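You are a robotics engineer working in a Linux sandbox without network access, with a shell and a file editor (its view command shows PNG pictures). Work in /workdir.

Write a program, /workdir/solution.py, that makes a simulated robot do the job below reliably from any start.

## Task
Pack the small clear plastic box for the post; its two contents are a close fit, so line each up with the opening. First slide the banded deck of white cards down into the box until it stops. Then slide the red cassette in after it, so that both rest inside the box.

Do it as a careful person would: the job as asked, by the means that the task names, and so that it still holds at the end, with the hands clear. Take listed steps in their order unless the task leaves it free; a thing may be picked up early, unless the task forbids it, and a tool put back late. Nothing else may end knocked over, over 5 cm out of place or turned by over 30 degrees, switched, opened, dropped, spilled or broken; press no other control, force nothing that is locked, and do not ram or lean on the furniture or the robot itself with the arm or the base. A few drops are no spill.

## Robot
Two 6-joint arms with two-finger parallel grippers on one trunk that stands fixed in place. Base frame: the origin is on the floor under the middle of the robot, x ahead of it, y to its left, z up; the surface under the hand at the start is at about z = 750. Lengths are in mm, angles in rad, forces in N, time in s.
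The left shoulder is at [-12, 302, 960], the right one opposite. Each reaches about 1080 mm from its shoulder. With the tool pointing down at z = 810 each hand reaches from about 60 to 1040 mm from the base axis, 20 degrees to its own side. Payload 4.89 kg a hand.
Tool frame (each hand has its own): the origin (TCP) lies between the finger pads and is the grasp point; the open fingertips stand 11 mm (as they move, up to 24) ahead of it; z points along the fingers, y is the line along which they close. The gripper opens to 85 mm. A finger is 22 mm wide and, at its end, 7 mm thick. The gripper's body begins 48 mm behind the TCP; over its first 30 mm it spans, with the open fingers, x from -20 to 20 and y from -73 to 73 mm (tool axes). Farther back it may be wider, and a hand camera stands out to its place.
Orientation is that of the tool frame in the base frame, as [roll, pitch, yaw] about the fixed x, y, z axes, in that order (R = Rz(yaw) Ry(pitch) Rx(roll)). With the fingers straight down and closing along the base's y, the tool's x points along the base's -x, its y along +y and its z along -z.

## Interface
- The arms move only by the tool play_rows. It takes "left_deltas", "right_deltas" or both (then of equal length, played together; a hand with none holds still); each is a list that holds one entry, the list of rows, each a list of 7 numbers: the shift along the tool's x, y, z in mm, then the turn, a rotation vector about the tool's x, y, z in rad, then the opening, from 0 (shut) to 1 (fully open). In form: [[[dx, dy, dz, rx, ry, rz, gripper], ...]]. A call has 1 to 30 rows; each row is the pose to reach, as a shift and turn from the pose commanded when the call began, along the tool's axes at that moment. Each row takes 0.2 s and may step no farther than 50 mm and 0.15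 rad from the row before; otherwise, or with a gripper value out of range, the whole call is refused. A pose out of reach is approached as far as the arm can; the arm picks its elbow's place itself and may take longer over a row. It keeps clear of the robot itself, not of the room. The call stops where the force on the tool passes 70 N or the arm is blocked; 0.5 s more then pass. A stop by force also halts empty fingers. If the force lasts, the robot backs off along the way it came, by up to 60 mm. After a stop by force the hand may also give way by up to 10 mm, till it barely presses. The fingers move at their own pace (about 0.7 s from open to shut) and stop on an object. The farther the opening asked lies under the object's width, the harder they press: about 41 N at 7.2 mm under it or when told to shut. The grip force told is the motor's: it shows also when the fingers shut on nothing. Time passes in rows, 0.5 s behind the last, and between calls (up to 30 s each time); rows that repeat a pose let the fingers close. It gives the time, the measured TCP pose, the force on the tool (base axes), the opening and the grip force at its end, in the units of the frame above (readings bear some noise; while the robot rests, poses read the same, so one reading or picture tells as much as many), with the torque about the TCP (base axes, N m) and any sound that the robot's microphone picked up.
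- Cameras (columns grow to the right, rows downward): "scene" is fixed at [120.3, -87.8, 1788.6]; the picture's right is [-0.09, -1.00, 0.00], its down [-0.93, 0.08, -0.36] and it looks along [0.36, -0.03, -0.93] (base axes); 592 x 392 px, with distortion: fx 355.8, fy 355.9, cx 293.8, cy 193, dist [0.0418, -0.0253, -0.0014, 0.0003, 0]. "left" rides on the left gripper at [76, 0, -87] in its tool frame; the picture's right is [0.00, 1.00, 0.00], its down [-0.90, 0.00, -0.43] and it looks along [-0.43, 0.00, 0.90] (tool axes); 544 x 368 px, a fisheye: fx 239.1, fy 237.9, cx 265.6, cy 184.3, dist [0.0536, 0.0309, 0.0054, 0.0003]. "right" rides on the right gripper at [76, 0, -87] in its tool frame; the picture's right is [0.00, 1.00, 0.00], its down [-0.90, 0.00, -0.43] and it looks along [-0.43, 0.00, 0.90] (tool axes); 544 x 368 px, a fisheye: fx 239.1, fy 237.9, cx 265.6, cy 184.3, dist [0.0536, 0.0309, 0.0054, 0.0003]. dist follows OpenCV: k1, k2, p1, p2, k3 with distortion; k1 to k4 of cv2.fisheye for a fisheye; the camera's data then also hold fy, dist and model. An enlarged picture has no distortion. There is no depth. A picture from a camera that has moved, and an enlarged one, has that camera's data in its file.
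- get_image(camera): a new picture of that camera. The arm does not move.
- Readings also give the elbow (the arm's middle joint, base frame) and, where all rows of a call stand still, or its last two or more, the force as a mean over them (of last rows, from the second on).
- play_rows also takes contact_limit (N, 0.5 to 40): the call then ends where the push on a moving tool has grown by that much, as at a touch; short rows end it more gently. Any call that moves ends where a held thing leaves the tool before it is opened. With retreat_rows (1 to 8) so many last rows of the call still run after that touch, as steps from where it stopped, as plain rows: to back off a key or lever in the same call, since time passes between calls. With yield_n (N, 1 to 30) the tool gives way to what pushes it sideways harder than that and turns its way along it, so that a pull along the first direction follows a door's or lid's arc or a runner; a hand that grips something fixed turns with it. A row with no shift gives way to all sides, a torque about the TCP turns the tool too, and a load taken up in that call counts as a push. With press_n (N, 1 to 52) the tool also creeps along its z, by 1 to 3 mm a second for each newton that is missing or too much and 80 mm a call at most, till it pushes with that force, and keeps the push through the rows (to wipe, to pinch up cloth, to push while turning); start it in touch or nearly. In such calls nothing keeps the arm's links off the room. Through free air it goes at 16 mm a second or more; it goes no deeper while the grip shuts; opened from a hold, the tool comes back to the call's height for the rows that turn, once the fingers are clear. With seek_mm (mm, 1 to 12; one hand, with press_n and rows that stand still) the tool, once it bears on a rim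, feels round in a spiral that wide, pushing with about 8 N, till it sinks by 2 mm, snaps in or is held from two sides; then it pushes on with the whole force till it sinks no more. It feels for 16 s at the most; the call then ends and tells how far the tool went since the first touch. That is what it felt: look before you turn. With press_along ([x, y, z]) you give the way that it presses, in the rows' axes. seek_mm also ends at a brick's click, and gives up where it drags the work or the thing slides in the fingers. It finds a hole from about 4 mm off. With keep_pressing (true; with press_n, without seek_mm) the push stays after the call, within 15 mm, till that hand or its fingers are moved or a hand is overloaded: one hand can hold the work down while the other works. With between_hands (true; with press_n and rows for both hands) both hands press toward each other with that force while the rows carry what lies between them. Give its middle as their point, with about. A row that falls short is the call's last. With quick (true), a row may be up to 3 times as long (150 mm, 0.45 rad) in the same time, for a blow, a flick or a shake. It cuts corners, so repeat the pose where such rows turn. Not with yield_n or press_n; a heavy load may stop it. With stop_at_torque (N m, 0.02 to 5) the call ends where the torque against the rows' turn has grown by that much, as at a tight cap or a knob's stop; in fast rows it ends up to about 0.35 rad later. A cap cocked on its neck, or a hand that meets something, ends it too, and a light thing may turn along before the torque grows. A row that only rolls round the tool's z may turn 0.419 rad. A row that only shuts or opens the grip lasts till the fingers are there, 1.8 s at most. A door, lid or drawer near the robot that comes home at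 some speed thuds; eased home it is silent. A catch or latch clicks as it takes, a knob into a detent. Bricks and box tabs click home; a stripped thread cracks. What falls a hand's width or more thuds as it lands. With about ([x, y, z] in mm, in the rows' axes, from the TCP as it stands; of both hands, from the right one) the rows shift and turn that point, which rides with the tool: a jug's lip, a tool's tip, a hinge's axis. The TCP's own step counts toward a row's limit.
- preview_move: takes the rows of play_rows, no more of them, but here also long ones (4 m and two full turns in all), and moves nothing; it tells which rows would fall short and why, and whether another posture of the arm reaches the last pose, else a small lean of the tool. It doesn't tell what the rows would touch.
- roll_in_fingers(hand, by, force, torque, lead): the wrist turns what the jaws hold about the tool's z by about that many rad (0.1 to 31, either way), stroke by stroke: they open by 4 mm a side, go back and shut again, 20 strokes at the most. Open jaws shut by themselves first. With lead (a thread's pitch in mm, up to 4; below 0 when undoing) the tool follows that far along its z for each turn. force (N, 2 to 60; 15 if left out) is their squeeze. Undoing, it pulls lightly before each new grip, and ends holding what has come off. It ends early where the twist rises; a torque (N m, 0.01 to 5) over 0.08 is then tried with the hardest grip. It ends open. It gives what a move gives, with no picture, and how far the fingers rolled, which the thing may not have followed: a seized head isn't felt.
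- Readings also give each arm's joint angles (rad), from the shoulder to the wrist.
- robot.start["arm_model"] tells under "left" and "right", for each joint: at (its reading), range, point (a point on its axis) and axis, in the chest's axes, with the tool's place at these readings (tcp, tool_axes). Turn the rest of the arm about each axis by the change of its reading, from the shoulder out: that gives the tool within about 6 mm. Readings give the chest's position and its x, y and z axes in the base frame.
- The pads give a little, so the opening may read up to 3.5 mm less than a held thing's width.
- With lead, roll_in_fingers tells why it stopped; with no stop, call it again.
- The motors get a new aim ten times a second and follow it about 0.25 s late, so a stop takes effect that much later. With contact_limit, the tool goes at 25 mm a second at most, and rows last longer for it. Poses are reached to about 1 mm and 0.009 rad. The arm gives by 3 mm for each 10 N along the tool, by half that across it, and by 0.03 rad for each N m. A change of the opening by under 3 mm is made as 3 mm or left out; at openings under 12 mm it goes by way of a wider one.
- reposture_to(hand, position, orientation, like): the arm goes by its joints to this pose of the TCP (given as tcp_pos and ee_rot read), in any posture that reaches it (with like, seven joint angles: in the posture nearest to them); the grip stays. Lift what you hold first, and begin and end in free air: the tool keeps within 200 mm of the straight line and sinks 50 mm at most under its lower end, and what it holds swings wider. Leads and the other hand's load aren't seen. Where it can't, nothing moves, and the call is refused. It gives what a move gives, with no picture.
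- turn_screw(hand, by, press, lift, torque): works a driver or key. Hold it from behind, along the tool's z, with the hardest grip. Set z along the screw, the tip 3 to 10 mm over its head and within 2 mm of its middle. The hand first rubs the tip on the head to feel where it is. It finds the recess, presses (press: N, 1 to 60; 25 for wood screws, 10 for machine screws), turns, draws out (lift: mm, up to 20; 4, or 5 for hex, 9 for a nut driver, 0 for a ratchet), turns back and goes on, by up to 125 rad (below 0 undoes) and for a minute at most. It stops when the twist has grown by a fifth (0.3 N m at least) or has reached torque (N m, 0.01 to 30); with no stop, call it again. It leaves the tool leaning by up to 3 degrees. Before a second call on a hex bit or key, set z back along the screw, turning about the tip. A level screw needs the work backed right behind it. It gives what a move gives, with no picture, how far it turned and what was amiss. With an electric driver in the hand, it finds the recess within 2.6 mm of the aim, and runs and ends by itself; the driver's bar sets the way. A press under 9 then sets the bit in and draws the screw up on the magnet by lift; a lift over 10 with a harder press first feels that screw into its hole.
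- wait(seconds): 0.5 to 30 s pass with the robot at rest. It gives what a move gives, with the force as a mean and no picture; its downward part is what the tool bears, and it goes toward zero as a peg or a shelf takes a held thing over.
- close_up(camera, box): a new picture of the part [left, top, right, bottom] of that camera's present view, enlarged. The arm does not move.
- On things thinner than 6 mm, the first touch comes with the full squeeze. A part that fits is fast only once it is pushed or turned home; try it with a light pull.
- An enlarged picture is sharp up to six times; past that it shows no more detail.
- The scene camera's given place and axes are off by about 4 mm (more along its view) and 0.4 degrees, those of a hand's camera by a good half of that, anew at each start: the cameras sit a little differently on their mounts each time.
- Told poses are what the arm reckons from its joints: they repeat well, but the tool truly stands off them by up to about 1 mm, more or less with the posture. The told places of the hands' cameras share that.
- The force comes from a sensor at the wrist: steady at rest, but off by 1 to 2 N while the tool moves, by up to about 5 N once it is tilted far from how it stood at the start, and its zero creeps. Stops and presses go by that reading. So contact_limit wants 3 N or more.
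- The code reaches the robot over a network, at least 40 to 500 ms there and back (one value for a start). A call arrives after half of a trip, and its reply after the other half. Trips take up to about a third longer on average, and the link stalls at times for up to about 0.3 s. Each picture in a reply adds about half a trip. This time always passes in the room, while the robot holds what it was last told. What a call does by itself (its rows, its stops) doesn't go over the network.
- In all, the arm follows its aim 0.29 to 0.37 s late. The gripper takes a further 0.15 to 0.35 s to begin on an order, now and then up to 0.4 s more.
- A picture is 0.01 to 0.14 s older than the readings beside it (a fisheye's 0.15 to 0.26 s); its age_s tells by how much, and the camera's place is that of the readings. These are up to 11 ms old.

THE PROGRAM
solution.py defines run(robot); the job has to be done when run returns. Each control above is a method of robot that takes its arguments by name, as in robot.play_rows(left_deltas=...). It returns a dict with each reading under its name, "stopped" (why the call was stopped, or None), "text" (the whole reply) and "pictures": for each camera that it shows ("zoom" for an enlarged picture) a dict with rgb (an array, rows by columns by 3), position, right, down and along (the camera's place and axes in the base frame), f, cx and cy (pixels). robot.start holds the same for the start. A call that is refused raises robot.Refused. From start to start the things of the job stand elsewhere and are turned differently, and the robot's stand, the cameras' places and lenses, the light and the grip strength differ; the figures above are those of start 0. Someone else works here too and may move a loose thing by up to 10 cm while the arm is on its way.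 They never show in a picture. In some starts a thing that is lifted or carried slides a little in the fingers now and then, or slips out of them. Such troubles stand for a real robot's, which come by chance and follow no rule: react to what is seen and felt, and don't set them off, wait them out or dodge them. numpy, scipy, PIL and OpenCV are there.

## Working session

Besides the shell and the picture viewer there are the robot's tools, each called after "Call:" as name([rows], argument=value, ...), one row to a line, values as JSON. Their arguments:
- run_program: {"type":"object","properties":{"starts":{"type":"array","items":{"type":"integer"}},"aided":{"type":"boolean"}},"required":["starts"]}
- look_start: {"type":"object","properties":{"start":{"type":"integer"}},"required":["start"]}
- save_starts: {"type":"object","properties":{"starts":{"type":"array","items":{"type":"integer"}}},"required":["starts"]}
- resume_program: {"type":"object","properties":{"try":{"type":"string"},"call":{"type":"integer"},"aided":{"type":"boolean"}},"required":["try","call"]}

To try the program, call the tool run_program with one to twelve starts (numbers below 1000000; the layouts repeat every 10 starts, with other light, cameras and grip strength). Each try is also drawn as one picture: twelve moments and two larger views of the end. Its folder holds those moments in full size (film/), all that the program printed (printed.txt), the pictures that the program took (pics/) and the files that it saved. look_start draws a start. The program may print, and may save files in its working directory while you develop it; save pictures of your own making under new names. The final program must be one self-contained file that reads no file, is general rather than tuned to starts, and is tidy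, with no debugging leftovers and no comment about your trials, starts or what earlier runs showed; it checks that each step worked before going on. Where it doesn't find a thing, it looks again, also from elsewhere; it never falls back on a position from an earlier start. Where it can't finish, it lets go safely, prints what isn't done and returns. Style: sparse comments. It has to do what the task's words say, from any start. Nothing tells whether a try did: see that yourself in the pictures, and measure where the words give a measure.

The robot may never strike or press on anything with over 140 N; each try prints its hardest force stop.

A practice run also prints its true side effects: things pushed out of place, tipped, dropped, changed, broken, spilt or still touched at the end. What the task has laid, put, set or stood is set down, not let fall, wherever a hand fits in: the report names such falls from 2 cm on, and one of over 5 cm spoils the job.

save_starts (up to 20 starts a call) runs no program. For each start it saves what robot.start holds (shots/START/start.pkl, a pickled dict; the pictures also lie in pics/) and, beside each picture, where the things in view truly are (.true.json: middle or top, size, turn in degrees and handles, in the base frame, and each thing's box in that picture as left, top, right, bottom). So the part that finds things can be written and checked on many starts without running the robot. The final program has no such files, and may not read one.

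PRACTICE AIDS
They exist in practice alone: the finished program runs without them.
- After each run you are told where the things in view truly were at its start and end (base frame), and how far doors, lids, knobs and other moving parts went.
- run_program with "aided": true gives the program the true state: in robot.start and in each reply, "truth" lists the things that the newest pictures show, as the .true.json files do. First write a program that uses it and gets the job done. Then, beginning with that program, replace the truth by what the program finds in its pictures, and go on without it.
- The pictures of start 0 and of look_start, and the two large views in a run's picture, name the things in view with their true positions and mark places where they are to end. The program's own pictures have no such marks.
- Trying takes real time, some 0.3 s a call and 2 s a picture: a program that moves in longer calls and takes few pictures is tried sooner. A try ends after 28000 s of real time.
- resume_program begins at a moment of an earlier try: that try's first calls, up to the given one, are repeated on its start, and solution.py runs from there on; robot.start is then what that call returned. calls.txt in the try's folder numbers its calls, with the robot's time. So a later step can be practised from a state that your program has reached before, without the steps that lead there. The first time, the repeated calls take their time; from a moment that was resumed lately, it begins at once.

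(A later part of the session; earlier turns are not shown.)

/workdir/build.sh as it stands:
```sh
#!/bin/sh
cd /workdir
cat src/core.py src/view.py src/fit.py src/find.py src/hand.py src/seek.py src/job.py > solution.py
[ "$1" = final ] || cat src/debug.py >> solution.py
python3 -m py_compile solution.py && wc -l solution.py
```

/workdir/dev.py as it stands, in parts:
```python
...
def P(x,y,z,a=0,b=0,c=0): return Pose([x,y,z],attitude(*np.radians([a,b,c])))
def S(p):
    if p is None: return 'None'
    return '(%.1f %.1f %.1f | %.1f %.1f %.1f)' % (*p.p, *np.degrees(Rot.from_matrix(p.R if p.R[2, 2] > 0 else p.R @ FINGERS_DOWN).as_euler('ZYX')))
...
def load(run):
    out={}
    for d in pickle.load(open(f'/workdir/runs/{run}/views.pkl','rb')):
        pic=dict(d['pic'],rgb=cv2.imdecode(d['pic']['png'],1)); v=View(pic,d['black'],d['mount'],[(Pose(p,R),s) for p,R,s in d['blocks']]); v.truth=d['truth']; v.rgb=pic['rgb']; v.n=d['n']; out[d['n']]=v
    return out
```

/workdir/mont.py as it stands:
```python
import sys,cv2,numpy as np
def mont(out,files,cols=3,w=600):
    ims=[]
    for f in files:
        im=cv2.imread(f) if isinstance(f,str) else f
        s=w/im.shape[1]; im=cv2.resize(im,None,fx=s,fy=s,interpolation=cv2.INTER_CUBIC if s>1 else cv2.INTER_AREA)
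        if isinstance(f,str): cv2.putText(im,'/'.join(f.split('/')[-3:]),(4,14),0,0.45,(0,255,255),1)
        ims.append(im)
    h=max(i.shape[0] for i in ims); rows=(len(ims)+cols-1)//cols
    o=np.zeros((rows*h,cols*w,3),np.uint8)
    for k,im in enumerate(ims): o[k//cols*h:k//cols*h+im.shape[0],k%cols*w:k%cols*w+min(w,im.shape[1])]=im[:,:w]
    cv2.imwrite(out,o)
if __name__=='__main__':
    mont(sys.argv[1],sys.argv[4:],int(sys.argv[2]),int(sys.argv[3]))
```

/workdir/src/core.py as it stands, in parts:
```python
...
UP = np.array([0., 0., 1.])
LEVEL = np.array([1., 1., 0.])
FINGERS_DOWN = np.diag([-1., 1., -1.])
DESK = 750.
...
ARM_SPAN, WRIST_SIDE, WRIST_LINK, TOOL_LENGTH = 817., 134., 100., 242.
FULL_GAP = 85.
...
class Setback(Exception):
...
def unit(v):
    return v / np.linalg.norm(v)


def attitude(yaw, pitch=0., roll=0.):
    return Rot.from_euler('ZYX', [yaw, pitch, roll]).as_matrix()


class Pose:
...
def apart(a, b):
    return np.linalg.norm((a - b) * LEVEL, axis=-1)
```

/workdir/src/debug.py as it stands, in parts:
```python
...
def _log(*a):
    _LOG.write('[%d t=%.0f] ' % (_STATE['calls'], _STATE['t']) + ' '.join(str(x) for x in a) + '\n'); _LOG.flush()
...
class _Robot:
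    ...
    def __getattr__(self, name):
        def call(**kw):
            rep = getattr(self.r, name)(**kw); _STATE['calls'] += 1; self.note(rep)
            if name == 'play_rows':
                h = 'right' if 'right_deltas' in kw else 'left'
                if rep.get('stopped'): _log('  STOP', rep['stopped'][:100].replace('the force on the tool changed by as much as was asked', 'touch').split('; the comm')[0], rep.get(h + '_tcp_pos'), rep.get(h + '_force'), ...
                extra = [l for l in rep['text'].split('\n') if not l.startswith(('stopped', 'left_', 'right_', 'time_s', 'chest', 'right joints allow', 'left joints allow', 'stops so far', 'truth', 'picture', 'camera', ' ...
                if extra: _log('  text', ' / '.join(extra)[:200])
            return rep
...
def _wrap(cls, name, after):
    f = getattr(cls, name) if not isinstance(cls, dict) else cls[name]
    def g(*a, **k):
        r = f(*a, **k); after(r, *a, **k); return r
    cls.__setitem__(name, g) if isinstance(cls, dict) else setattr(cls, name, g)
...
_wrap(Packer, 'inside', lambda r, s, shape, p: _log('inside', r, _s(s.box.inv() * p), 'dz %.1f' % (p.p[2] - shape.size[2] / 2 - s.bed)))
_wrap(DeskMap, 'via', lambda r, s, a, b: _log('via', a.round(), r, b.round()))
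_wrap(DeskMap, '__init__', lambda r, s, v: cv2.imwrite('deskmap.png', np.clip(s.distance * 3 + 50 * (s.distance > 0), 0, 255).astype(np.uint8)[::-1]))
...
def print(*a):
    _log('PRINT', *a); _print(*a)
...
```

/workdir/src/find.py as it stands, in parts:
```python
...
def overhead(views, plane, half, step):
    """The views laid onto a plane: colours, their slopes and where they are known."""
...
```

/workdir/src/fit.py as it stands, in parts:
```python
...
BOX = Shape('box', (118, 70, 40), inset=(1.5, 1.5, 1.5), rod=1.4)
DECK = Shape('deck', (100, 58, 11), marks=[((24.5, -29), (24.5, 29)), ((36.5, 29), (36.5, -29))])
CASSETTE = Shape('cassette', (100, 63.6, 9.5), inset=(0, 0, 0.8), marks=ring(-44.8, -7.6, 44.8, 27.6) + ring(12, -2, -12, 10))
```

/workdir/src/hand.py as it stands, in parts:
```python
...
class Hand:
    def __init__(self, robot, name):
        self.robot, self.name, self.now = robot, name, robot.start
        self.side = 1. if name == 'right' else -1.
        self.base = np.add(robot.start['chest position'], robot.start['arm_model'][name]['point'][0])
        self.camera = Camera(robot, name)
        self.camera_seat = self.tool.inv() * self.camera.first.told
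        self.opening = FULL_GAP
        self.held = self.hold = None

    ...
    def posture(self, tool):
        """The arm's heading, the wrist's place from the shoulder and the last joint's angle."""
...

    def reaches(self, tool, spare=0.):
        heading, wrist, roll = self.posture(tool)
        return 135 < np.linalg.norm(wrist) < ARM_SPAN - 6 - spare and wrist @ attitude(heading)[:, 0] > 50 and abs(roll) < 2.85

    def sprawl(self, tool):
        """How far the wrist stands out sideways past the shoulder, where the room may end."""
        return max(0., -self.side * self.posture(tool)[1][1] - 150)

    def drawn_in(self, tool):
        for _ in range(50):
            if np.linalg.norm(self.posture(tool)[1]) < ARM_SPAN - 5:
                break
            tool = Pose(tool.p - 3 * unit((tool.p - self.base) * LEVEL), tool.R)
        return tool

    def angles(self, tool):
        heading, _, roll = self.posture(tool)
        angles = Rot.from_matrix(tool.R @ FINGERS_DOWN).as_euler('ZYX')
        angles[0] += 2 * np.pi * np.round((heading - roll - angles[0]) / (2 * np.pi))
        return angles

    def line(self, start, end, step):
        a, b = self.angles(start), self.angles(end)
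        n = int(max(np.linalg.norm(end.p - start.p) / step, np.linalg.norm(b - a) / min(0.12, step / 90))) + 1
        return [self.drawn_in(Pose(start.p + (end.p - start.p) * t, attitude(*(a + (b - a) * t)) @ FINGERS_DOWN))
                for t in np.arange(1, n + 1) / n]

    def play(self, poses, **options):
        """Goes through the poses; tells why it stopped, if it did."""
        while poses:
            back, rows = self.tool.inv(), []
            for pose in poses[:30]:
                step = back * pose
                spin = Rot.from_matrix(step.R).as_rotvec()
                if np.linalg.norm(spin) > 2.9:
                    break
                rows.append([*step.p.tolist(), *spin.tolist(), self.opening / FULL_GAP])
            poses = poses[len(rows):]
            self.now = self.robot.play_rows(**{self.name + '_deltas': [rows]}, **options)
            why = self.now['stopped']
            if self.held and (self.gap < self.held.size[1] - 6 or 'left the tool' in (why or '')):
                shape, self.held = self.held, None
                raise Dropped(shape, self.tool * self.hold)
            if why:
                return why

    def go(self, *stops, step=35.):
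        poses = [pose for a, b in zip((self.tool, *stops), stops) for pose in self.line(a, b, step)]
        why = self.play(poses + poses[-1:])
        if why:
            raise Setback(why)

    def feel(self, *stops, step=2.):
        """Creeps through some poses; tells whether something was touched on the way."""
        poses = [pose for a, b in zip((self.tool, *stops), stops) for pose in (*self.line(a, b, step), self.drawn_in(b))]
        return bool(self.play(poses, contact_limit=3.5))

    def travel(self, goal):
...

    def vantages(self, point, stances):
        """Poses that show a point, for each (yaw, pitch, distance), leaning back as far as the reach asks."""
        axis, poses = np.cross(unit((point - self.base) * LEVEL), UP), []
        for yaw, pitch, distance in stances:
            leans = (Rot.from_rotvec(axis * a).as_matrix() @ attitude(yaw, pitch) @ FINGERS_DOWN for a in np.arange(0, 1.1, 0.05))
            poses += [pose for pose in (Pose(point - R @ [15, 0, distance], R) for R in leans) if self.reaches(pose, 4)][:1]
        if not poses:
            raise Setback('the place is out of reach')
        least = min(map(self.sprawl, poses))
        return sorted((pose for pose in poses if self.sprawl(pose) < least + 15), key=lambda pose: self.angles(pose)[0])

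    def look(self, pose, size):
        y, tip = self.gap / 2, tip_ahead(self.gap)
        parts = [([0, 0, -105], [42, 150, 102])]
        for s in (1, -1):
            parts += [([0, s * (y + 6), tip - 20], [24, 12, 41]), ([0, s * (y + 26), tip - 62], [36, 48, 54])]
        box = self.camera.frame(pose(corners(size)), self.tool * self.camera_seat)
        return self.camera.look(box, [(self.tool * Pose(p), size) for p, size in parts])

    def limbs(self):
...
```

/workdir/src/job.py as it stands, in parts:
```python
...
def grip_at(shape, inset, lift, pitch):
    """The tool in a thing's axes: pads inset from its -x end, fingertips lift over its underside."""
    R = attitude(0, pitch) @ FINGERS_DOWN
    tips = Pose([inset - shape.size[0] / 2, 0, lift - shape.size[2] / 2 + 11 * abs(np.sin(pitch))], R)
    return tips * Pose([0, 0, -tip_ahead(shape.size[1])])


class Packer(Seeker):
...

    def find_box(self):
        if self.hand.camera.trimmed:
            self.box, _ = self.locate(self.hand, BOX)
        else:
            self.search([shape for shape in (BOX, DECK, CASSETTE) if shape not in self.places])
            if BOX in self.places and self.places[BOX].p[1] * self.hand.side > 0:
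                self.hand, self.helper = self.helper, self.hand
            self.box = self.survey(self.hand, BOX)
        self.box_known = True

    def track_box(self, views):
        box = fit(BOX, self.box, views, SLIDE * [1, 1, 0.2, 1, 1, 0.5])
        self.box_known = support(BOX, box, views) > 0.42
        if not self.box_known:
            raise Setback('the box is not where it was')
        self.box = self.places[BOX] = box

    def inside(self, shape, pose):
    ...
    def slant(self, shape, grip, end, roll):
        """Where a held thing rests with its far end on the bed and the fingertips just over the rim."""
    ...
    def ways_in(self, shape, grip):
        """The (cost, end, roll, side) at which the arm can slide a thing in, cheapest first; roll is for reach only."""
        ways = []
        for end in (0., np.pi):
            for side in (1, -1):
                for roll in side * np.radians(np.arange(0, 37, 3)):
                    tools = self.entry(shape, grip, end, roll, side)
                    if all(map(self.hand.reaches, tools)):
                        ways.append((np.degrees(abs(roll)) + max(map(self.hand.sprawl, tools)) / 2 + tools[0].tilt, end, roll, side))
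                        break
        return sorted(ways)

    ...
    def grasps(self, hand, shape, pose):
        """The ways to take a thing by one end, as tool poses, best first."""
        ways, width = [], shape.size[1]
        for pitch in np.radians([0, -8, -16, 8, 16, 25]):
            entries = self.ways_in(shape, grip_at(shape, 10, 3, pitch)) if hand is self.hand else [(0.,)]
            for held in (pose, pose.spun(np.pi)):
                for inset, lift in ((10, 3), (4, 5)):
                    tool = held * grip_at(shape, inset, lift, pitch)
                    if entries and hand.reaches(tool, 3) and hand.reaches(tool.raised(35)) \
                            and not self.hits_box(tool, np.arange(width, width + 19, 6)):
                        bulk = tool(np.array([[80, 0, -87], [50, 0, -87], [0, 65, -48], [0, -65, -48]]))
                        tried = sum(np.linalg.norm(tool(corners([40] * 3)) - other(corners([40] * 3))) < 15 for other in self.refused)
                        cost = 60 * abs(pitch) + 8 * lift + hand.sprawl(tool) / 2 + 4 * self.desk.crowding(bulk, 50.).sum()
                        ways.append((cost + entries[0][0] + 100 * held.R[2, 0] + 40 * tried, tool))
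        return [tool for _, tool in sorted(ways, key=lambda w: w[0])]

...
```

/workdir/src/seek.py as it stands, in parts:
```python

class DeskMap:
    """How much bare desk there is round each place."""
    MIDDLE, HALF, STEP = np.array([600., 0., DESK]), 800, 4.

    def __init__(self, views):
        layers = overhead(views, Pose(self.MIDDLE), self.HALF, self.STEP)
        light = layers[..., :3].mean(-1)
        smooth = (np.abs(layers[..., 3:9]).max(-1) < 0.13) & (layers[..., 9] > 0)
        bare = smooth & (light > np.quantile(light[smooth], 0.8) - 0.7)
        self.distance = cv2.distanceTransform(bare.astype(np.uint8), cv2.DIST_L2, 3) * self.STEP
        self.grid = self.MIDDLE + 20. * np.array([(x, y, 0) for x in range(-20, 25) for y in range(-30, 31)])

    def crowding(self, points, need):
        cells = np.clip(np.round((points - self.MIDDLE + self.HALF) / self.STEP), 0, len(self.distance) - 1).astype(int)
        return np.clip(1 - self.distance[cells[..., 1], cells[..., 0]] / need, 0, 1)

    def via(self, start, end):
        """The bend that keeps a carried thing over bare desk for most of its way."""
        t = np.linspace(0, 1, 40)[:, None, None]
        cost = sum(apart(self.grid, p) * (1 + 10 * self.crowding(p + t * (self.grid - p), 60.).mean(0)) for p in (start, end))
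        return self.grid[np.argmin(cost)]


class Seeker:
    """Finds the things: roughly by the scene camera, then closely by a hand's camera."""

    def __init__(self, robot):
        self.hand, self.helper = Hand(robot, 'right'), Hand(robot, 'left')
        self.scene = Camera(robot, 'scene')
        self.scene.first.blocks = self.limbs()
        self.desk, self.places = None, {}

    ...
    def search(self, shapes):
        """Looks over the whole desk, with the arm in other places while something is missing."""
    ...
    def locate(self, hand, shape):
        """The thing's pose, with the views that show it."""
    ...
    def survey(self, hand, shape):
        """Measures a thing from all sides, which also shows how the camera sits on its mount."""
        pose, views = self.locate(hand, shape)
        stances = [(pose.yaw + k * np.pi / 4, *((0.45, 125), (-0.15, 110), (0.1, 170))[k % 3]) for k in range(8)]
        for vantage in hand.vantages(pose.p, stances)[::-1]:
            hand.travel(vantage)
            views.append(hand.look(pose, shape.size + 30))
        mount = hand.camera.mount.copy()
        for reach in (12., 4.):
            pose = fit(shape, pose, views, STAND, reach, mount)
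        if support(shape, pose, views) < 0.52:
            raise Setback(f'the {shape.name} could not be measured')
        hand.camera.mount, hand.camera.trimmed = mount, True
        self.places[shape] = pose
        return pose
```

View /tmp/a.png

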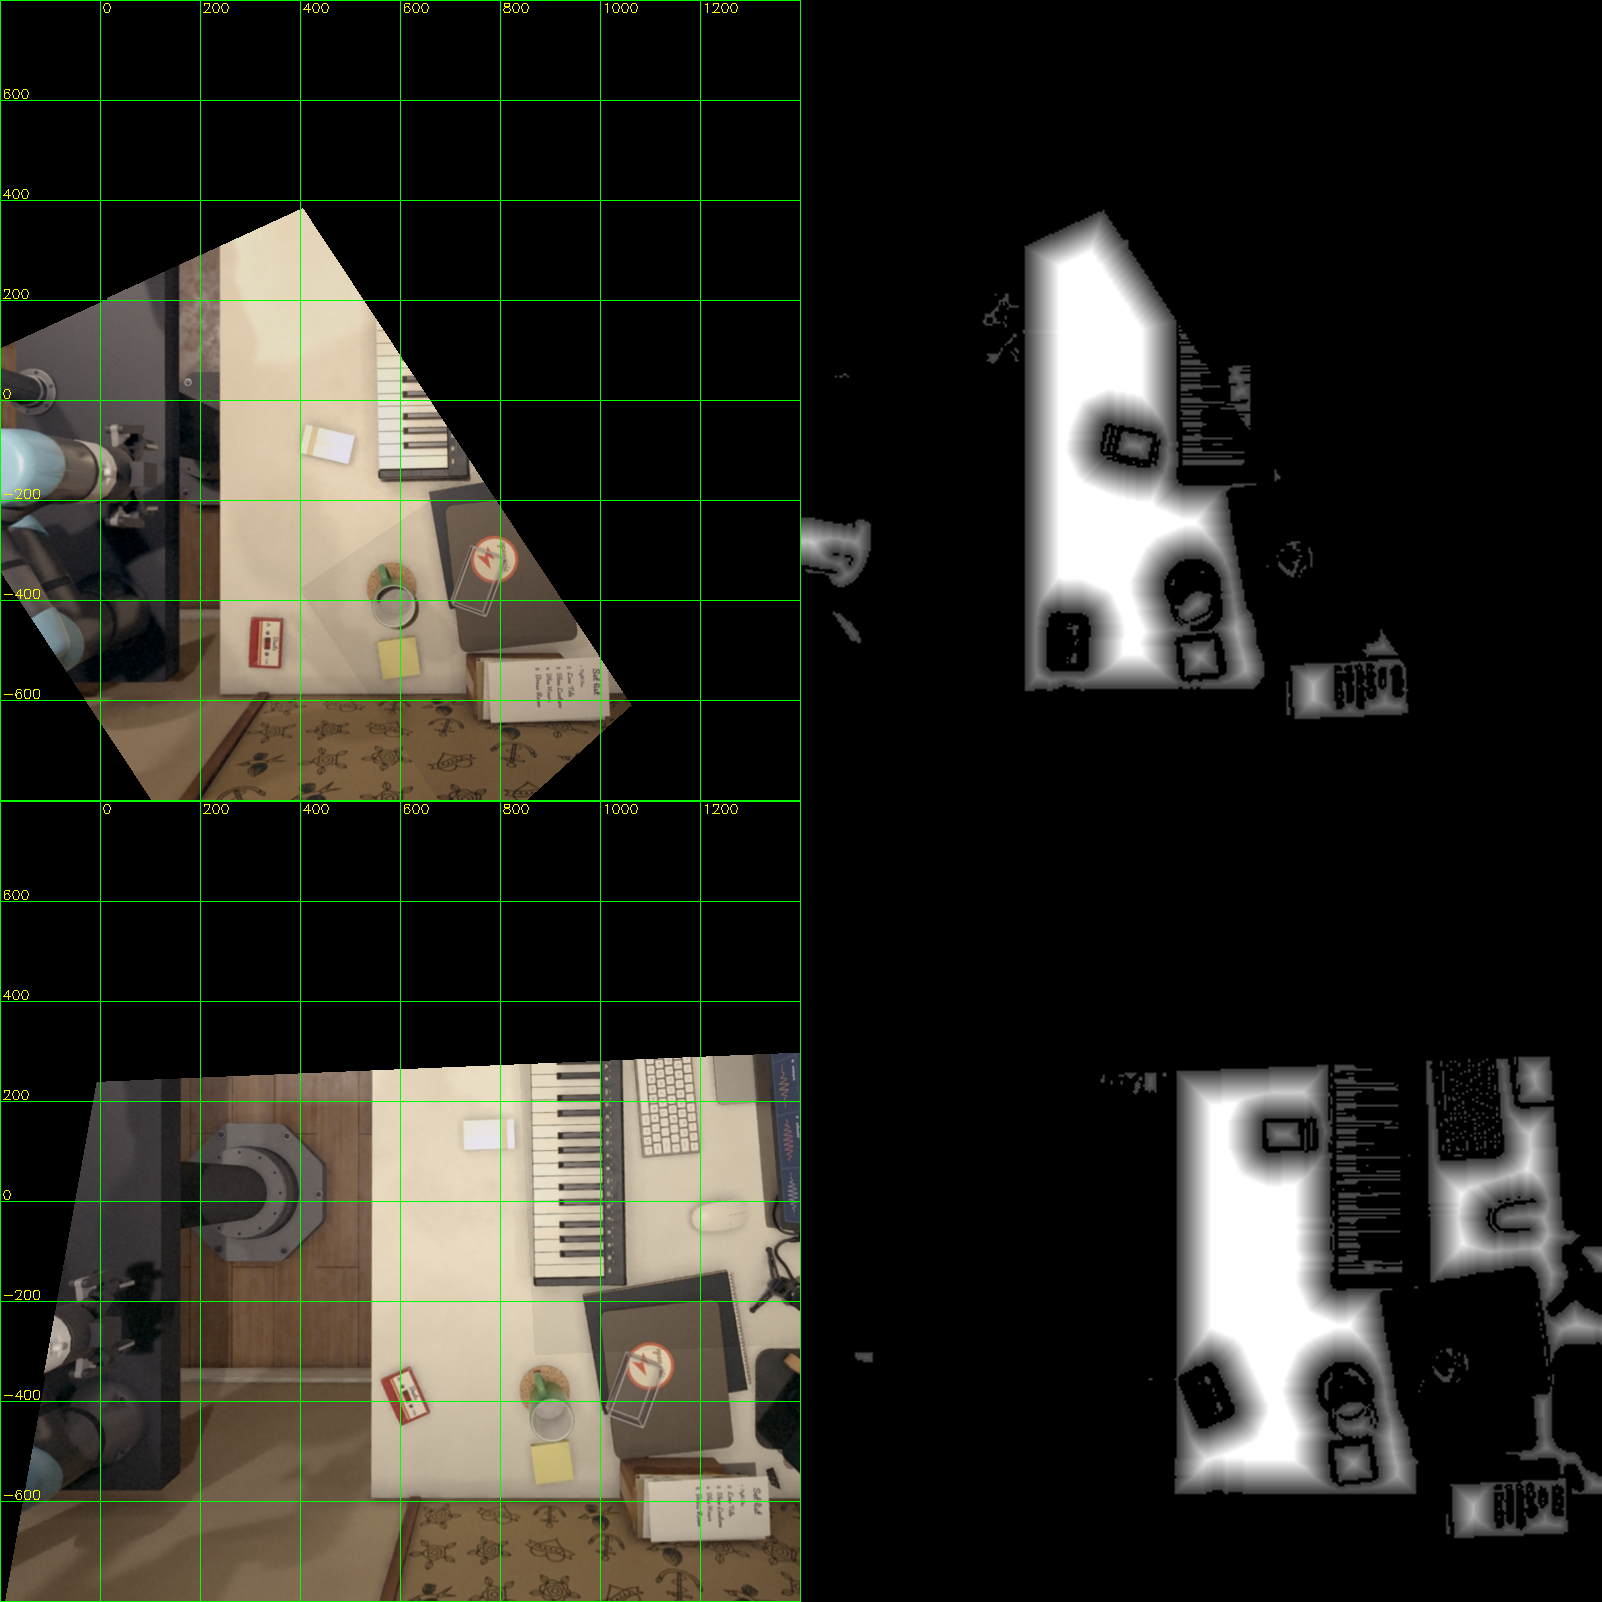

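```bash
cd /workdir && grep -E "feel|hold" runs/011_start44/log.txt runs/011_start50/log.txt | cut -c1-250 | cut -d: -f2-; python3 - <<'E'
def sub(f,a,b):
    s=open(f).read(); assert s.count(a)==1,(f,a,s.count(a)); open(f,'w').write(s.replace(a,b))
h='src/hand.py'
s=open(h).read()
a=s.index('    def reaches('); b=s.index('    def angles(')
s=s[:a]+'''    def sprawl(self, tool):
        """How far the wrist, the camera or the gripper stands past the fence, which opens towards the robot."""
        parts = np.array([self.base + self.posture(tool)[1], *tool(np.array([[76, 0, -87], [0, 60, -55], [0, -60, -55]]))])
        return max(-self.side * parts[:, 1] + [60, 30, 20, 20] - self.fence[1] - np.maximum(self.fence[0] - parts[:, 0], 0))

    def reaches(self, tool, spare=0.):
        heading, wrist, roll = self.posture(tool)
        return (135 < np.linalg.norm(wrist) < ARM_SPAN - 6 - spare and wrist @ attitude(heading)[:, 0] > 50
                and abs(roll) < 2.85 and self.sprawl(tool) < -spare)

    def drawn_in(self, tool):
        for _ in range(60):
            if self.sprawl(tool) > 2:
                tool = Pose(tool.p + [0, 3 * self.side, 0], tool.R)
            elif np.linalg.norm(self.posture(tool)[1]) > ARM_SPAN - 5:
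                tool = Pose(tool.p - 3 * unit((tool.p - self.base) * LEVEL), tool.R)
            else:
                break
        return tool

'''+s[b:]
a=s.index('    def line('); b=s.index('    def play(')
s=s[:a]+'''    def line(self, start, end, step):
        a, b = self.angles(start), self.angles(end)
        n = int(max(np.linalg.norm(end.p - start.p) / step, np.linalg.norm(b - a) / min(0.12, step / 90))) + 1
        return [self.drawn_in(Pose(start.p + (end.p - start.p) * t, attitude(*(a + (b - a) * t)) @ FINGERS_DOWN))
                for t in np.arange(1, n + 1) / n]

    def path(self, stops, step, dwell=0):
        """Rows' poses through some stops, with more put in where drawing in has spread them."""
        poses = [self.tool]
        for a, b in zip((self.tool, *stops), stops):
            for pose in self.line(a, b, step):
                poses += [Pose(p, pose.R) for p in np.linspace(poses[-1].p, pose.p, int(np.linalg.norm(pose.p - poses[-1].p) / 45) + 2)[1:]]
            poses += poses[-1:] * dwell
        return poses[1:]

'''+s[b:]
open(h,'w').write(s)
sub(h,"        poses = [pose for a, b in zip((self.tool, *stops), stops) for pose in self.line(a, b, step)]\n","        poses = self.path(stops, step)\n")
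sub(h,'''        poses = [pose for a, b in zip((self.tool, *stops), stops) for pose in (*self.line(a, b, step), self.drawn_in(b))]
        return bool(self.play(poses, contact_limit=3.5))
''','''        return bool(self.play(self.path(stops, step, dwell=1), contact_limit=3.5))
''')
sub(h,"        self.opening = FULL_GAP\n        self.held","        self.fence = 0., np.inf\n        self.opening = FULL_GAP\n        self.held")
s=open(h).read()
a=s.index('    def vantages('); b=s.index('    def look(')
s=s[:a]+'''    def vantages(self, point, stances):
        """Poses that show a point, for each (yaw, inward lean, distance), leaning on as reach and room ask."""
        back, inward = np.cross(unit((point - self.base) * LEVEL), UP), np.array([-self.side, 0, 0])
        leans = sorted(((a, b) for a in np.arange(0, 1, 0.06) for b in np.arange(0, 0.6, 0.06)), key=lambda ab: np.hypot(*ab))
        poses = []
        for yaw, lean, distance in stances:
            for a, b in leans:
                R = Rot.from_rotvec(a * back + (b + lean) * inward).as_matrix() @ attitude(yaw) @ FINGERS_DOWN
                pose = Pose(point - R @ [15, 0, distance / np.cos(min(0.7, np.hypot(a, b + lean)))], R)
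                if abs(self.posture(pose)[2]) > 2.85:
                    break
                if self.reaches(pose, 4):
                    poses.append(pose)
                    break
        if not poses:
            raise Setback('the place is out of reach')
        return sorted(poses, key=lambda pose: self.angles(pose)[0])

'''+s[b:]
open(h,'w').write(s)
k='src/seek.py'
sub(k,"((0.45, 125), (-0.15, 110), (0.1, 170))[k % 3]) for k in range(8)]","((0.45, 110), (0, 170), (0, 100))[k % 3]) for k in range(8)]")
sub(k,'''        self.grid = self.MIDDLE''','''        _, labels, stats, _ = cv2.connectedComponentsWithStats(cv2.erode(bare.astype(np.uint8), np.ones((5, 5))))
        self.extent = np.argwhere(labels == 1 + np.argmax(stats[1:, cv2.CC_STAT_AREA]))[:, ::-1] * self.STEP - self.HALF + self.MIDDLE[:2]
        self.grid = self.MIDDLE''')
sub(k,'''    def crowding(''','''    def fence(self, side):
        """Where a wall may begin along one side of the desk: how far ahead, and how far out."""
        return self.extent[:, 0].min() + 45, max(np.quantile(-side * self.extent[:, 1], 0.998) + 12, 500)

    def crowding(''')
j='src/job.py'
sub(j,"            self.box = self.survey(self.hand, BOX)","            self.hand.fence = self.desk.fence(self.hand.side)\n            self.box = self.survey(self.hand, BOX)")
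sub(j,"max(map(self.hand.sprawl, tools)) / 2 + tools[0].tilt","tools[0].tilt + end / 100")
sub(j,"cost = 60 * abs(pitch) + 8 * lift + hand.sprawl(tool) / 2 + 4","cost = 60 * abs(pitch) + 8 * lift + max(hand.sprawl(tool) + 30, 0) / 4 + 4")
sub('src/debug.py',"_wrap(DeskMap, 'via'","_wrap(DeskMap, 'fence', lambda r, s, a: _log('fence', r))\n_wrap(DeskMap, 'via'")
E
cat > t3.py <<'E'
from dev import *
class Rb: start=pickle.load(open('shots/0/start.pkl','rb'))
for run in ('011_start42','011_start44','011_start45','011_start50'):
    V=load(run); m=DeskMap([V[k] for k in (0,7,3,4,5,6)]); print(run,m.fence(1),m.fence(-1))
p=Packer(Rb); h=p.hand
for b,f in (((762,-358),(300,585)),((1059,-360),(600,585))):
    pose=P(*b,801,70); h.fence=f; t=time.time()
    stances = [(pose.yaw + k * np.pi / 4, *((0.45, 110), (0, 170), (0, 100))[k % 3]) for k in range(8)]
    vs=h.vantages(pose.p,stances)[::-1]; last=None; print(time.time()-t)
    for v in vs:
        path=h.line(last,v,35) if last else [v]
        print(S(v),'wrist',(h.posture(v)[1]+h.base).round(),'flange',v(np.array([0,0,-242.])).round(),'min y on way',min((h.posture(q)[1]+h.base)[1] for q in path).round()); last=v
    p.box=pose
    for sh in (DECK,CASSETTE):
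      p.packed=[] if sh is DECK else [DECK]
      for be in (-16,-8,0,8,16):
        g=grip_at(sh,10,3,np.radians(be)); w=p.ways_in(sh,g)
        print(b,sh.name,be,[(round(c,1),round(e),round(np.degrees(r)),s) for c,e,r,s in w], S(p.slant(sh,g,*w[0][1:3])) if w else '')
E
python3 t3.py | sed 's/np.float64//g'
```

```text
[106 t=208] feel False (428.6 -84.9 770.7 | -13.3 0.0 0.1) goal (428.3 -85.5 770.9 | -13.0 0.0 0.0) [0.1, 0.3, 0.4] wrist [ 399. -250. 1013.]
[109 t=212] hold #109 sup 0.77 grip (-39.8 0.1 15.6 | -0.1 -0.9 0.1) item (467.1 -94.2 764.2 | 166.8 -0.9 0.0) low 757.9 TRUE [467.0, -94.0, 765.0] 167.0 0
[111 t=219] hold #111 sup 0.82 grip (-40.0 -0.7 16.3 | 0.1 0.4 0.4) item (765.7 -345.7 872.9 | -109.9 -7.6 0.1) low 860.8 TRUE [766.0, -346.0, 874.0] -110.0 8
[114 t=230] feel True (754.5 -377.9 846.4 | 70.2 29.0 0.4) goal (754.1 -378.3 844.3 | 70.2 28.9 0.5) [0.4, -0.4, 1.7] wrist [ 701. -404. 1078.]
[115 t=230] hold #115 sup 0.80 grip (-39.0 -0.8 15.8 | 0.4 -0.6 0.5) item (762.8 -353.2 813.4 | -110.2 -29.6 0.3) low 783.8 TRUE [764.0, -353.0, 814.0] -110.0 29
[131 t=260] feel False (345.0 -451.9 769.2 | -92.6 0.0 -0.0) goal (345.0 -452.1 769.0 | -92.6 0.0 0.0) [0.6, 1.0, 1.2] wrist [ 187. -506. 1011.]
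[134 t=263] hold #134 sup 0.73 grip (-40.3 -0.3 16.2 | 0.2 0.1 0.3) item (343.3 -492.3 763.0 | -92.8 -0.1 -0.3) low 758.0 TRUE [344.0, -490.0, 764.0] -93.0 0
[137 t=273] hold #137 sup 0.74 grip (-39.2 -0.6 15.8 | 0.1 1.1 0.8) item (764.8 -348.0 871.2 | 70.3 5.1 -0.4) low 861.8 TRUE [765.0, -349.0, 873.0] 70.0 6
[139 t=281] feel False (751.2 -384.5 845.0 | 70.3 20.8 1.1) goal (751.3 -384.8 843.4 | 70.4 21.1 0.9) [0.3, 0.2, 3.7] wrist [ 682. -436. 1085.]
[140 t=281] hold #140 sup 0.70 grip (-38.8 -0.8 16.1 | 0.1 0.8 1.3) item (761.0 -355.2 816.6 | 70.2 20.0 -0.3) low 794.9 TRUE [762.0, -356.0, 819.0] 70.0 21
[121 t=263] feel False (379.2 40.1 773.2 | 156.1 0.2 0.0) goal (378.9 39.7 772.5 | 156.0 0.0 0.0) [0.2, -0.3, 0.3] wrist [ 392. -126. 1015.]
[124 t=266] hold #124 sup 0.81 grip (-39.7 0.9 17.3 | -0.5 0.1 -0.0) item (342.9 56.7 765.3 | -23.4 0.1 -0.2) low 759.6 TRUE [343.0, 56.0, 765.0] -23.0 0
[127 t=275] hold #127 sup 0.82 grip (-40.3 -0.4 17.8 | -0.4 0.4 0.1) item (764.9 -345.9 874.3 | -110.3 -8.0 0.4) low 861.7 TRUE [765.0, -347.0, 874.0] -110.0 8
[130 t=286] feel False (753.8 -379.2 846.7 | 69.4 27.0 0.2) goal (753.9 -378.7 845.8 | 69.5 27.4 -0.1) [0.1, 0.4, 0.1] wrist [ 697. -412. 1081.]
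[131 t=286] hold #131 sup 0.80 grip (-39.8 -0.4 17.5 | -0.2 0.5 0.3) item (763.2 -353.0 813.2 | -110.4 -26.5 0.0) low 786.0 TRUE [763.0, -354.0, 813.0] -110.0 27
[145 t=318] feel False (396.3 -435.8 770.5 | 29.0 -0.1 -0.0) goal (395.9 -435.6 771.0 | 28.8 0.0 0.0) [-0.1, 0.7, 0.1] wrist [ 247. -512. 1012.]
[148 t=322] hold #148 sup 0.71 grip (-35.7 -0.7 16.5 | 0.3 0.9 0.6) item (427.5 -418.1 764.2 | 28.6 -1.0 -0.5) low 758.3 TRUE [430.0, -417.0, 764.0] 29.0 0
[150 t=328] hold #150 sup 0.74 grip (-39.8 -0.6 16.3 | 0.5 1.3 1.1) item (767.7 -343.6 873.1 | 69.9 5.6 -0.6) low 863.2 TRUE [767.0, -345.0, 873.0] 70.0 7
[152 t=337] feel True (752.1 -385.2 846.9 | 70.8 20.4 1.0) goal (752.0 -385.2 844.7 | 70.5 20.8 1.3) [0.2, 0.2, 0.1] wrist [ 681. -438. 1087.]
[153 t=337] hold #153 sup 0.68 grip (-39.9 -0.8 16.3 | 0.5 1.3 1.6) item (762.5 -354.6 818.4 | 70.3 19.1 -0.8) low 797.2 TRUE [762.0, -356.0, 818.0] 71.0 20
011_start42 ((353.0), (640.0)) ((353.0), (556.0))
011_start44 ((301.0), (580.0)) ((301.0), 500)
011_start45 ((601.0), (588.0)) ((601.0), 500)
011_start50 ((309.0), (612.0)) ((309.0), (560.0))
0.0022449493408203125
(755.7 -344.4 971.0 | 115.0 0.0 0.0) wrist [ 645. -469. 1213.] flange [ 756. -344. 1213.] min y on way -469.0
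(767.1 -292.2 904.9 | 68.0 24.1 -9.4) wrist [ 687. -333. 1129.] flange [ 767. -187. 1123.] min y on way -455.0
(775.6 -351.7 971.0 | 25.0 0.0 0.0) wrist [ 664. -476. 1213.] flange [ 776. -352. 1213.] min y on way -476.0
(776.1 -309.5 913.2 | -18.1 -8.6 -24.4) wrist [ 692. -349. 1137.] flange [ 776. -204. 1131.] min y on way -462.0
(768.3 -371.6 901.0 | -65.0 0.0 0.0) wrist [ 653. -492. 1143.] flange [ 768. -372. 1143.] min y on way -492.0
(756.9 -372.1 971.0 | -110.0 0.0 0.0) wrist [ 641. -493. 1213.] flange [ 757. -372. 1213.] min y on way -493.0
(748.4 -310.6 913.8 | -157.2 -10.6 23.6) wrist [ 665. -350. 1137.] flange [ 748. -205. 1132.] min y on way -477.0
(762, -358) deck -16 [((0.2), 0, 0, -1), ((0.2), 0, 0, 1), ((0.2), 3, 0, -1), ((0.2), 3, 0, 1)] (763.4 -354.3 808.6 | 70.0 23.0 0.0)
(762, -358) deck -8 [((0.3), 0, 0, -1), ((0.3), 0, 0, 1), ((0.4), 3, 0, 1)] (763.7 -353.4 810.5 | 70.0 25.5 -0.0)
(762, -358) deck 0 [((0.5), 0, 0, -1), ((0.5), 0, 0, 1), ((21.7), 3, 21, 1)] (763.9 -352.7 812.0 | 70.0 27.5 0.0)
(762, -358) deck 8 [((0.6), 0, 0, -1), ((0.6), 0, 0, 1), ((36.9), 3, 36, 1)] (763.9 -352.7 812.0 | 70.0 27.5 0.0)
(762, -358) deck 16 [((0.8), 0, 0, -1), ((0.8), 0, 0, 1)] (763.9 -352.7 812.0 | 70.0 27.5 0.0)
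(762, -358) cassette -16 [((0.2), 0, 0, -1), ((0.2), 3, 0, -1), ((0.2), 3, 0, 1)] (762.5 -356.5 812.1 | 70.0 14.5 0.0)
(762, -358) cassette -8 [((0.2), 0, 0, -1), ((0.2), 0, 0, 1), ((0.2), 3, 0, -1), ((0.2), 3, 0, 1)] (762.7 -356.1 813.8 | 70.0 16.5 0.0)
(762, -358) cassette 0 [((0.4), 0, 0, -1), ((0.4), 0, 0, 1), ((0.4), 3, 0, 1)] (762.9 -355.4 815.8 | 70.0 19.0 -0.0)
(762, -358) cassette 8 [((0.5), 0, 0, -1), ((0.5), 0, 0, 1), ((18.6), 3, 18, 1)] (762.9 -355.4 815.8 | 70.0 19.0 -0.0)
(762, -358) cassette 16 [((0.6), 0, 0, -1), ((0.6), 0, 0, 1), ((36.9), 3, 36, 1)] (762.9 -355.6 815.4 | 70.0 18.5 -0.0)
0.022925138473510742
(1000.4 -349.5 969.4 | 114.1 6.2 -16.0) wrist [ 823. -480. 1171.] flange [ 929. -354. 1201.] min y on way -480.0
(1011.7 -292.8 908.8 | 66.0 13.9 -31.5) wrist [ 839. -339. 1070.] flange [ 916. -196. 1109.] min y on way -466.0
(1007.8 -357.6 975.9 | 26.3 -19.1 -7.9) wrist [ 817. -488. 1168.] flange [ 923. -363. 1202.] min y on way -488.0
(1018.3 -309.6 920.1 | -15.5 -30.5 -16.2) wrist [ 843. -354. 1080.] flange [ 923. -213. 1120.] min y on way -472.0
(1027.4 -375.9 902.9 | -66.3 -7.4 19.3) wrist [ 835. -504. 1095.] flange [ 942. -381. 1129.] min y on way -504.0
(1001.6 -377.2 969.2 | -109.1 6.8 15.8) wrist [ 820. -504. 1171.] flange [ 930. -382. 1200.] min y on way -504.0
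(1059, -360) deck -16 [((27.5), 0, -27, -1), ((27.5), 3, 27, 1)] (1059.7 -358.0 822.2 | 70.0 26.0 -27.0)
(1059, -360) deck -8 [((21.5), 3, 21, 1), ((30.6), 0, -30, -1)] (1057.9 -363.1 820.9 | -110.0 27.5 21.0)
(1059, -360) deck 0 [((27.7), 3, 27, 1), ((36.8), 0, -36, -1)] (1057.8 -363.2 824.6 | -110.0 30.0 27.0)
(1059, -360) deck 8 [] 
(1059, -360) deck 16 [] 
(1059, -360) cassette -16 [((21.4), 0, -21, -1), ((33.6), 3, 33, 1)] (1059.2 -359.6 824.4 | 70.0 16.5 -21.0)
(1059, -360) cassette -8 [((27.5), 0, -27, -1), ((27.5), 3, 27, 1)] (1059.2 -359.6 829.3 | 70.0 19.5 -27.0)
(1059, -360) cassette 0 [((21.5), 3, 21, 1), ((30.6), 0, -30, -1)] (1058.6 -361.2 827.7 | -110.0 21.0 21.0)
(1059, -360) cassette 8 [((24.7), 3, 24, 1), ((36.8), 0, -36, -1)] (1058.7 -360.9 829.0 | -110.0 21.0 24.0)
(1059, -360) cassette 16 [] 
```

```bash
cd /workdir && python3 - <<'E'
def sub(f,a,b):
    s=open(f).read(); assert s.count(a)==1,(f,a,s.count(a)); open(f,'w').write(s.replace(a,b))
k='src/seek.py'
sub(k,'''        return self.extent[:, 0].min() + 45, max(np.quantile(-side * self.extent[:, 1], 0.998) + 12, 500)
''','''        x, out = self.extent[:, 0], -side * self.extent[:, 1]
        front = np.quantile(x, 0.02)
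        edge = np.quantile([out[x == column].max() for column in np.unique(x[x < front + 300])], 0.6)
        return front + 35, max(edge + 14, 500)
''')
E
python3 t3.py | sed 's/np.float64//g' | head -4; python3 mont.py /tmp/a.png 2 500 runs/011_start50/deskmap.png runs/011_start42/deskmap.png
```

```text
011_start42 ((355.0), (642.0)) ((355.0), (514.0))
011_start44 ((295.0), (582.0)) ((295.0), 500)
011_start45 ((599.0), (590.0)) ((599.0), 500)
011_start50 ((307.0), (614.0)) ((307.0), (520.4))
```

View /tmp/a.png

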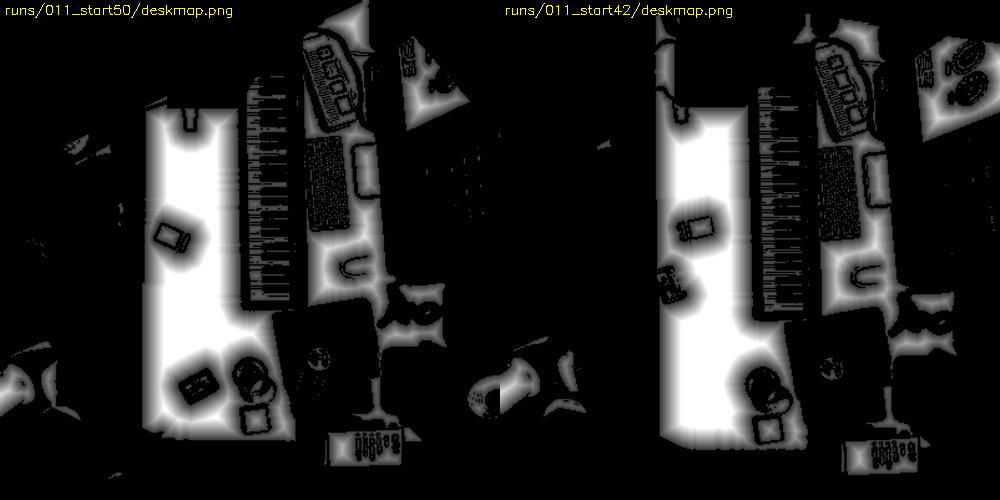

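```bash
cd /workdir && for s in 42 44 45 50; do head -6 runs/011_start$s/log.txt | grep " 110 " | cut -c1-75; done; cat > t5.py <<'E'
from dev import *
for s in range(10):
    st=pickle.load(open(f'shots/{s}/start.pkl','rb'))
    class Rb: start=st
    p=Seeker(Rb); m=DeskMap([p.scene.first]); print(s,np.round(m.fence(1)),np.round(st['pictures']['scene']['position']))
E
python3 t5.py
```

```text
[8 t=8]   spot box #8 1 110 0.45(1220.2 58.6 780.3 | 4.7 0.0 0.0) 0.44(1212
[9 t=8]   spot box #9 1 110 0.73(806.9 -409.2 803.6 | 70.2 0.0 0.0) 0.41(79
[10 t=8]   spot deck #10 1 110 0.87(428.3 67.7 752.1 | -168.3 0.0 0.0) 0.87
[8 t=8]   spot box #8 1 110 0.67(749.2 -352.1 795.7 | 69.9 0.0 0.0) 0.67(74
[9 t=8]   spot deck #9 1 110 0.91(454.3 -88.2 748.6 | 166.9 0.0 0.0) 0.91(4
[10 t=8]   spot cassette #10 1 110 0.80(327.6 -487.5 738.1 | -92.6 0.0 0.0)
[8 t=7]   spot box #8 1 110 0.68(1054.5 -354.1 806.4 | 69.8 0.0 0.0) 0.63(1
[9 t=7]   spot deck #9 1 110 0.94(776.9 132.8 756.3 | 1.7 0.0 0.0) 0.94(776
[10 t=7]   spot cassette #10 1 110 0.74(610.5 -386.6 756.2 | -66.1 0.0 0.0)
[8 t=8]   spot box #8 1 110 0.69(764.2 -376.2 811.4 | 69.7 0.0 0.0) 0.41(75
[9 t=8]   spot deck #9 1 110 0.96(349.2 39.0 752.7 | -24.2 0.0 0.0) 0.90(34
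[10 t=8]   spot cassette #10 1 110 0.83(433.6 -435.9 758.1 | 28.5 0.0 0.0) 
0 [311. 500.] [ 120.  -88. 1789.]
1 [367. 594.] [ 762. -269. 1797.]
2 [351. 500.] [ 292.  -58. 1869.]
3 [315. 500.] [ 136. -154. 1770.]
4 [811. 500.] [ 314. -436. 1757.]
5 [599. 590.] [ 819. -146. 1871.]
6 [799. 500.] [ 441. -437. 2161.]
7 [355. 500.] [ 162. -130. 1769.]
8 [307. 500.] [ 397.  101. 1853.]
9 [307. 500.] [ 383. -116. 1834.]
```

```bash
cd /workdir && python3 - <<'E'
def sub(f,a,b):
    s=open(f).read(); assert s.count(a)==1,(f,a,s.count(a)); open(f,'w').write(s.replace(a,b))
k='src/seek.py'
s=open(k).read()
a=s.index('class DeskMap'); b=s.index('    def via(')
s=s[:a]+'''class DeskMap:
    """How much bare desk there is round each place."""
    HALF, STEP = 800, 4.

    def __init__(self, views):
        self.middle, self.doubt = np.array([600., 0., DESK]), 20.
        layers = overhead(views, Pose(self.middle), self.HALF, self.STEP)
        light = layers[..., :3].mean(-1)
        smooth = (np.abs(layers[..., 3:9]).max(-1) < 0.13) & (layers[..., 9] > 0)
        bare = (smooth & (light > np.quantile(light[smooth], 0.8) - 0.7)).astype(np.uint8)
        self.distance = cv2.distanceTransform(bare, cv2.DIST_L2, 3) * self.STEP
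        _, labels, stats, _ = cv2.connectedComponentsWithStats(cv2.erode(bare, np.ones((5, 5))))
        self.extent = np.argwhere(labels == 1 + np.argmax(stats[1:, cv2.CC_STAT_AREA]))[:, ::-1] * self.STEP - self.HALF
        self.grid = self.middle + 20. * np.array([(x, y, 0) for x in range(-20, 25) for y in range(-30, 31)])

    def correct(self, seen, true):
        if apart(seen, true) < 35:
            self.middle, self.doubt = self.middle + (true - seen) * LEVEL, 0.

    def fence(self, side):
        """Where a wall may begin along one side of the desk: how far ahead, and how far out."""
        x, y = (self.extent + self.middle[:2]).T
        front = np.quantile(x, 0.02)
        edge = np.quantile([max(-side * y[x == column]) for column in np.unique(x[x < front + 300])], 0.6)
        return front + 35 - self.doubt, max(edge + 12 - self.doubt, 500)

    def crowding(self, points, need):
        cells = np.clip(np.round((points - self.middle + self.HALF) / self.STEP), 0, len(self.distance) - 1).astype(int)
        return np.clip(1 - self.distance[cells[..., 1], cells[..., 0]] / need, 0, 1)

'''+s[b:]
open(k,'w').write(s)
j='src/job.py'
s=open(j).read()
a=s.index('    def find_box'); b=s.index('    def track_box')
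s=s[:a]+'''    def find_box(self):
        if self.hand.camera.trimmed:
            self.box, _ = self.locate(self.hand, BOX)
        else:
            self.search([BOX, DECK, CASSETTE])
            if BOX not in self.places:
                raise Setback('the box was not found')
            seen = self.places[BOX].p
            if seen[1] * self.hand.side > 0:
                self.hand, self.helper = self.helper, self.hand
            self.hand.fence = self.desk.fence(self.hand.side)
            self.box = self.survey(self.hand, BOX)
            self.desk.correct(seen, self.box.p)
            self.hand.fence = self.desk.fence(self.hand.side)
        self.box_known = True

'''+s[b:]
open(j,'w').write(s)
sub('src/hand.py','[60, 30, 20, 20]','[63, 30, 20, 20]')
sub('src/debug.py',"if extra: _log('  text', ' / '.join(extra)[:200])","if extra: _log('  text', ' / '.join(extra)[:200], rep.get(h + '_tcp_pos'), rep.get(h + '_ee_rot'))")
E
./build.sh
```

```text
1035 solution.py
```

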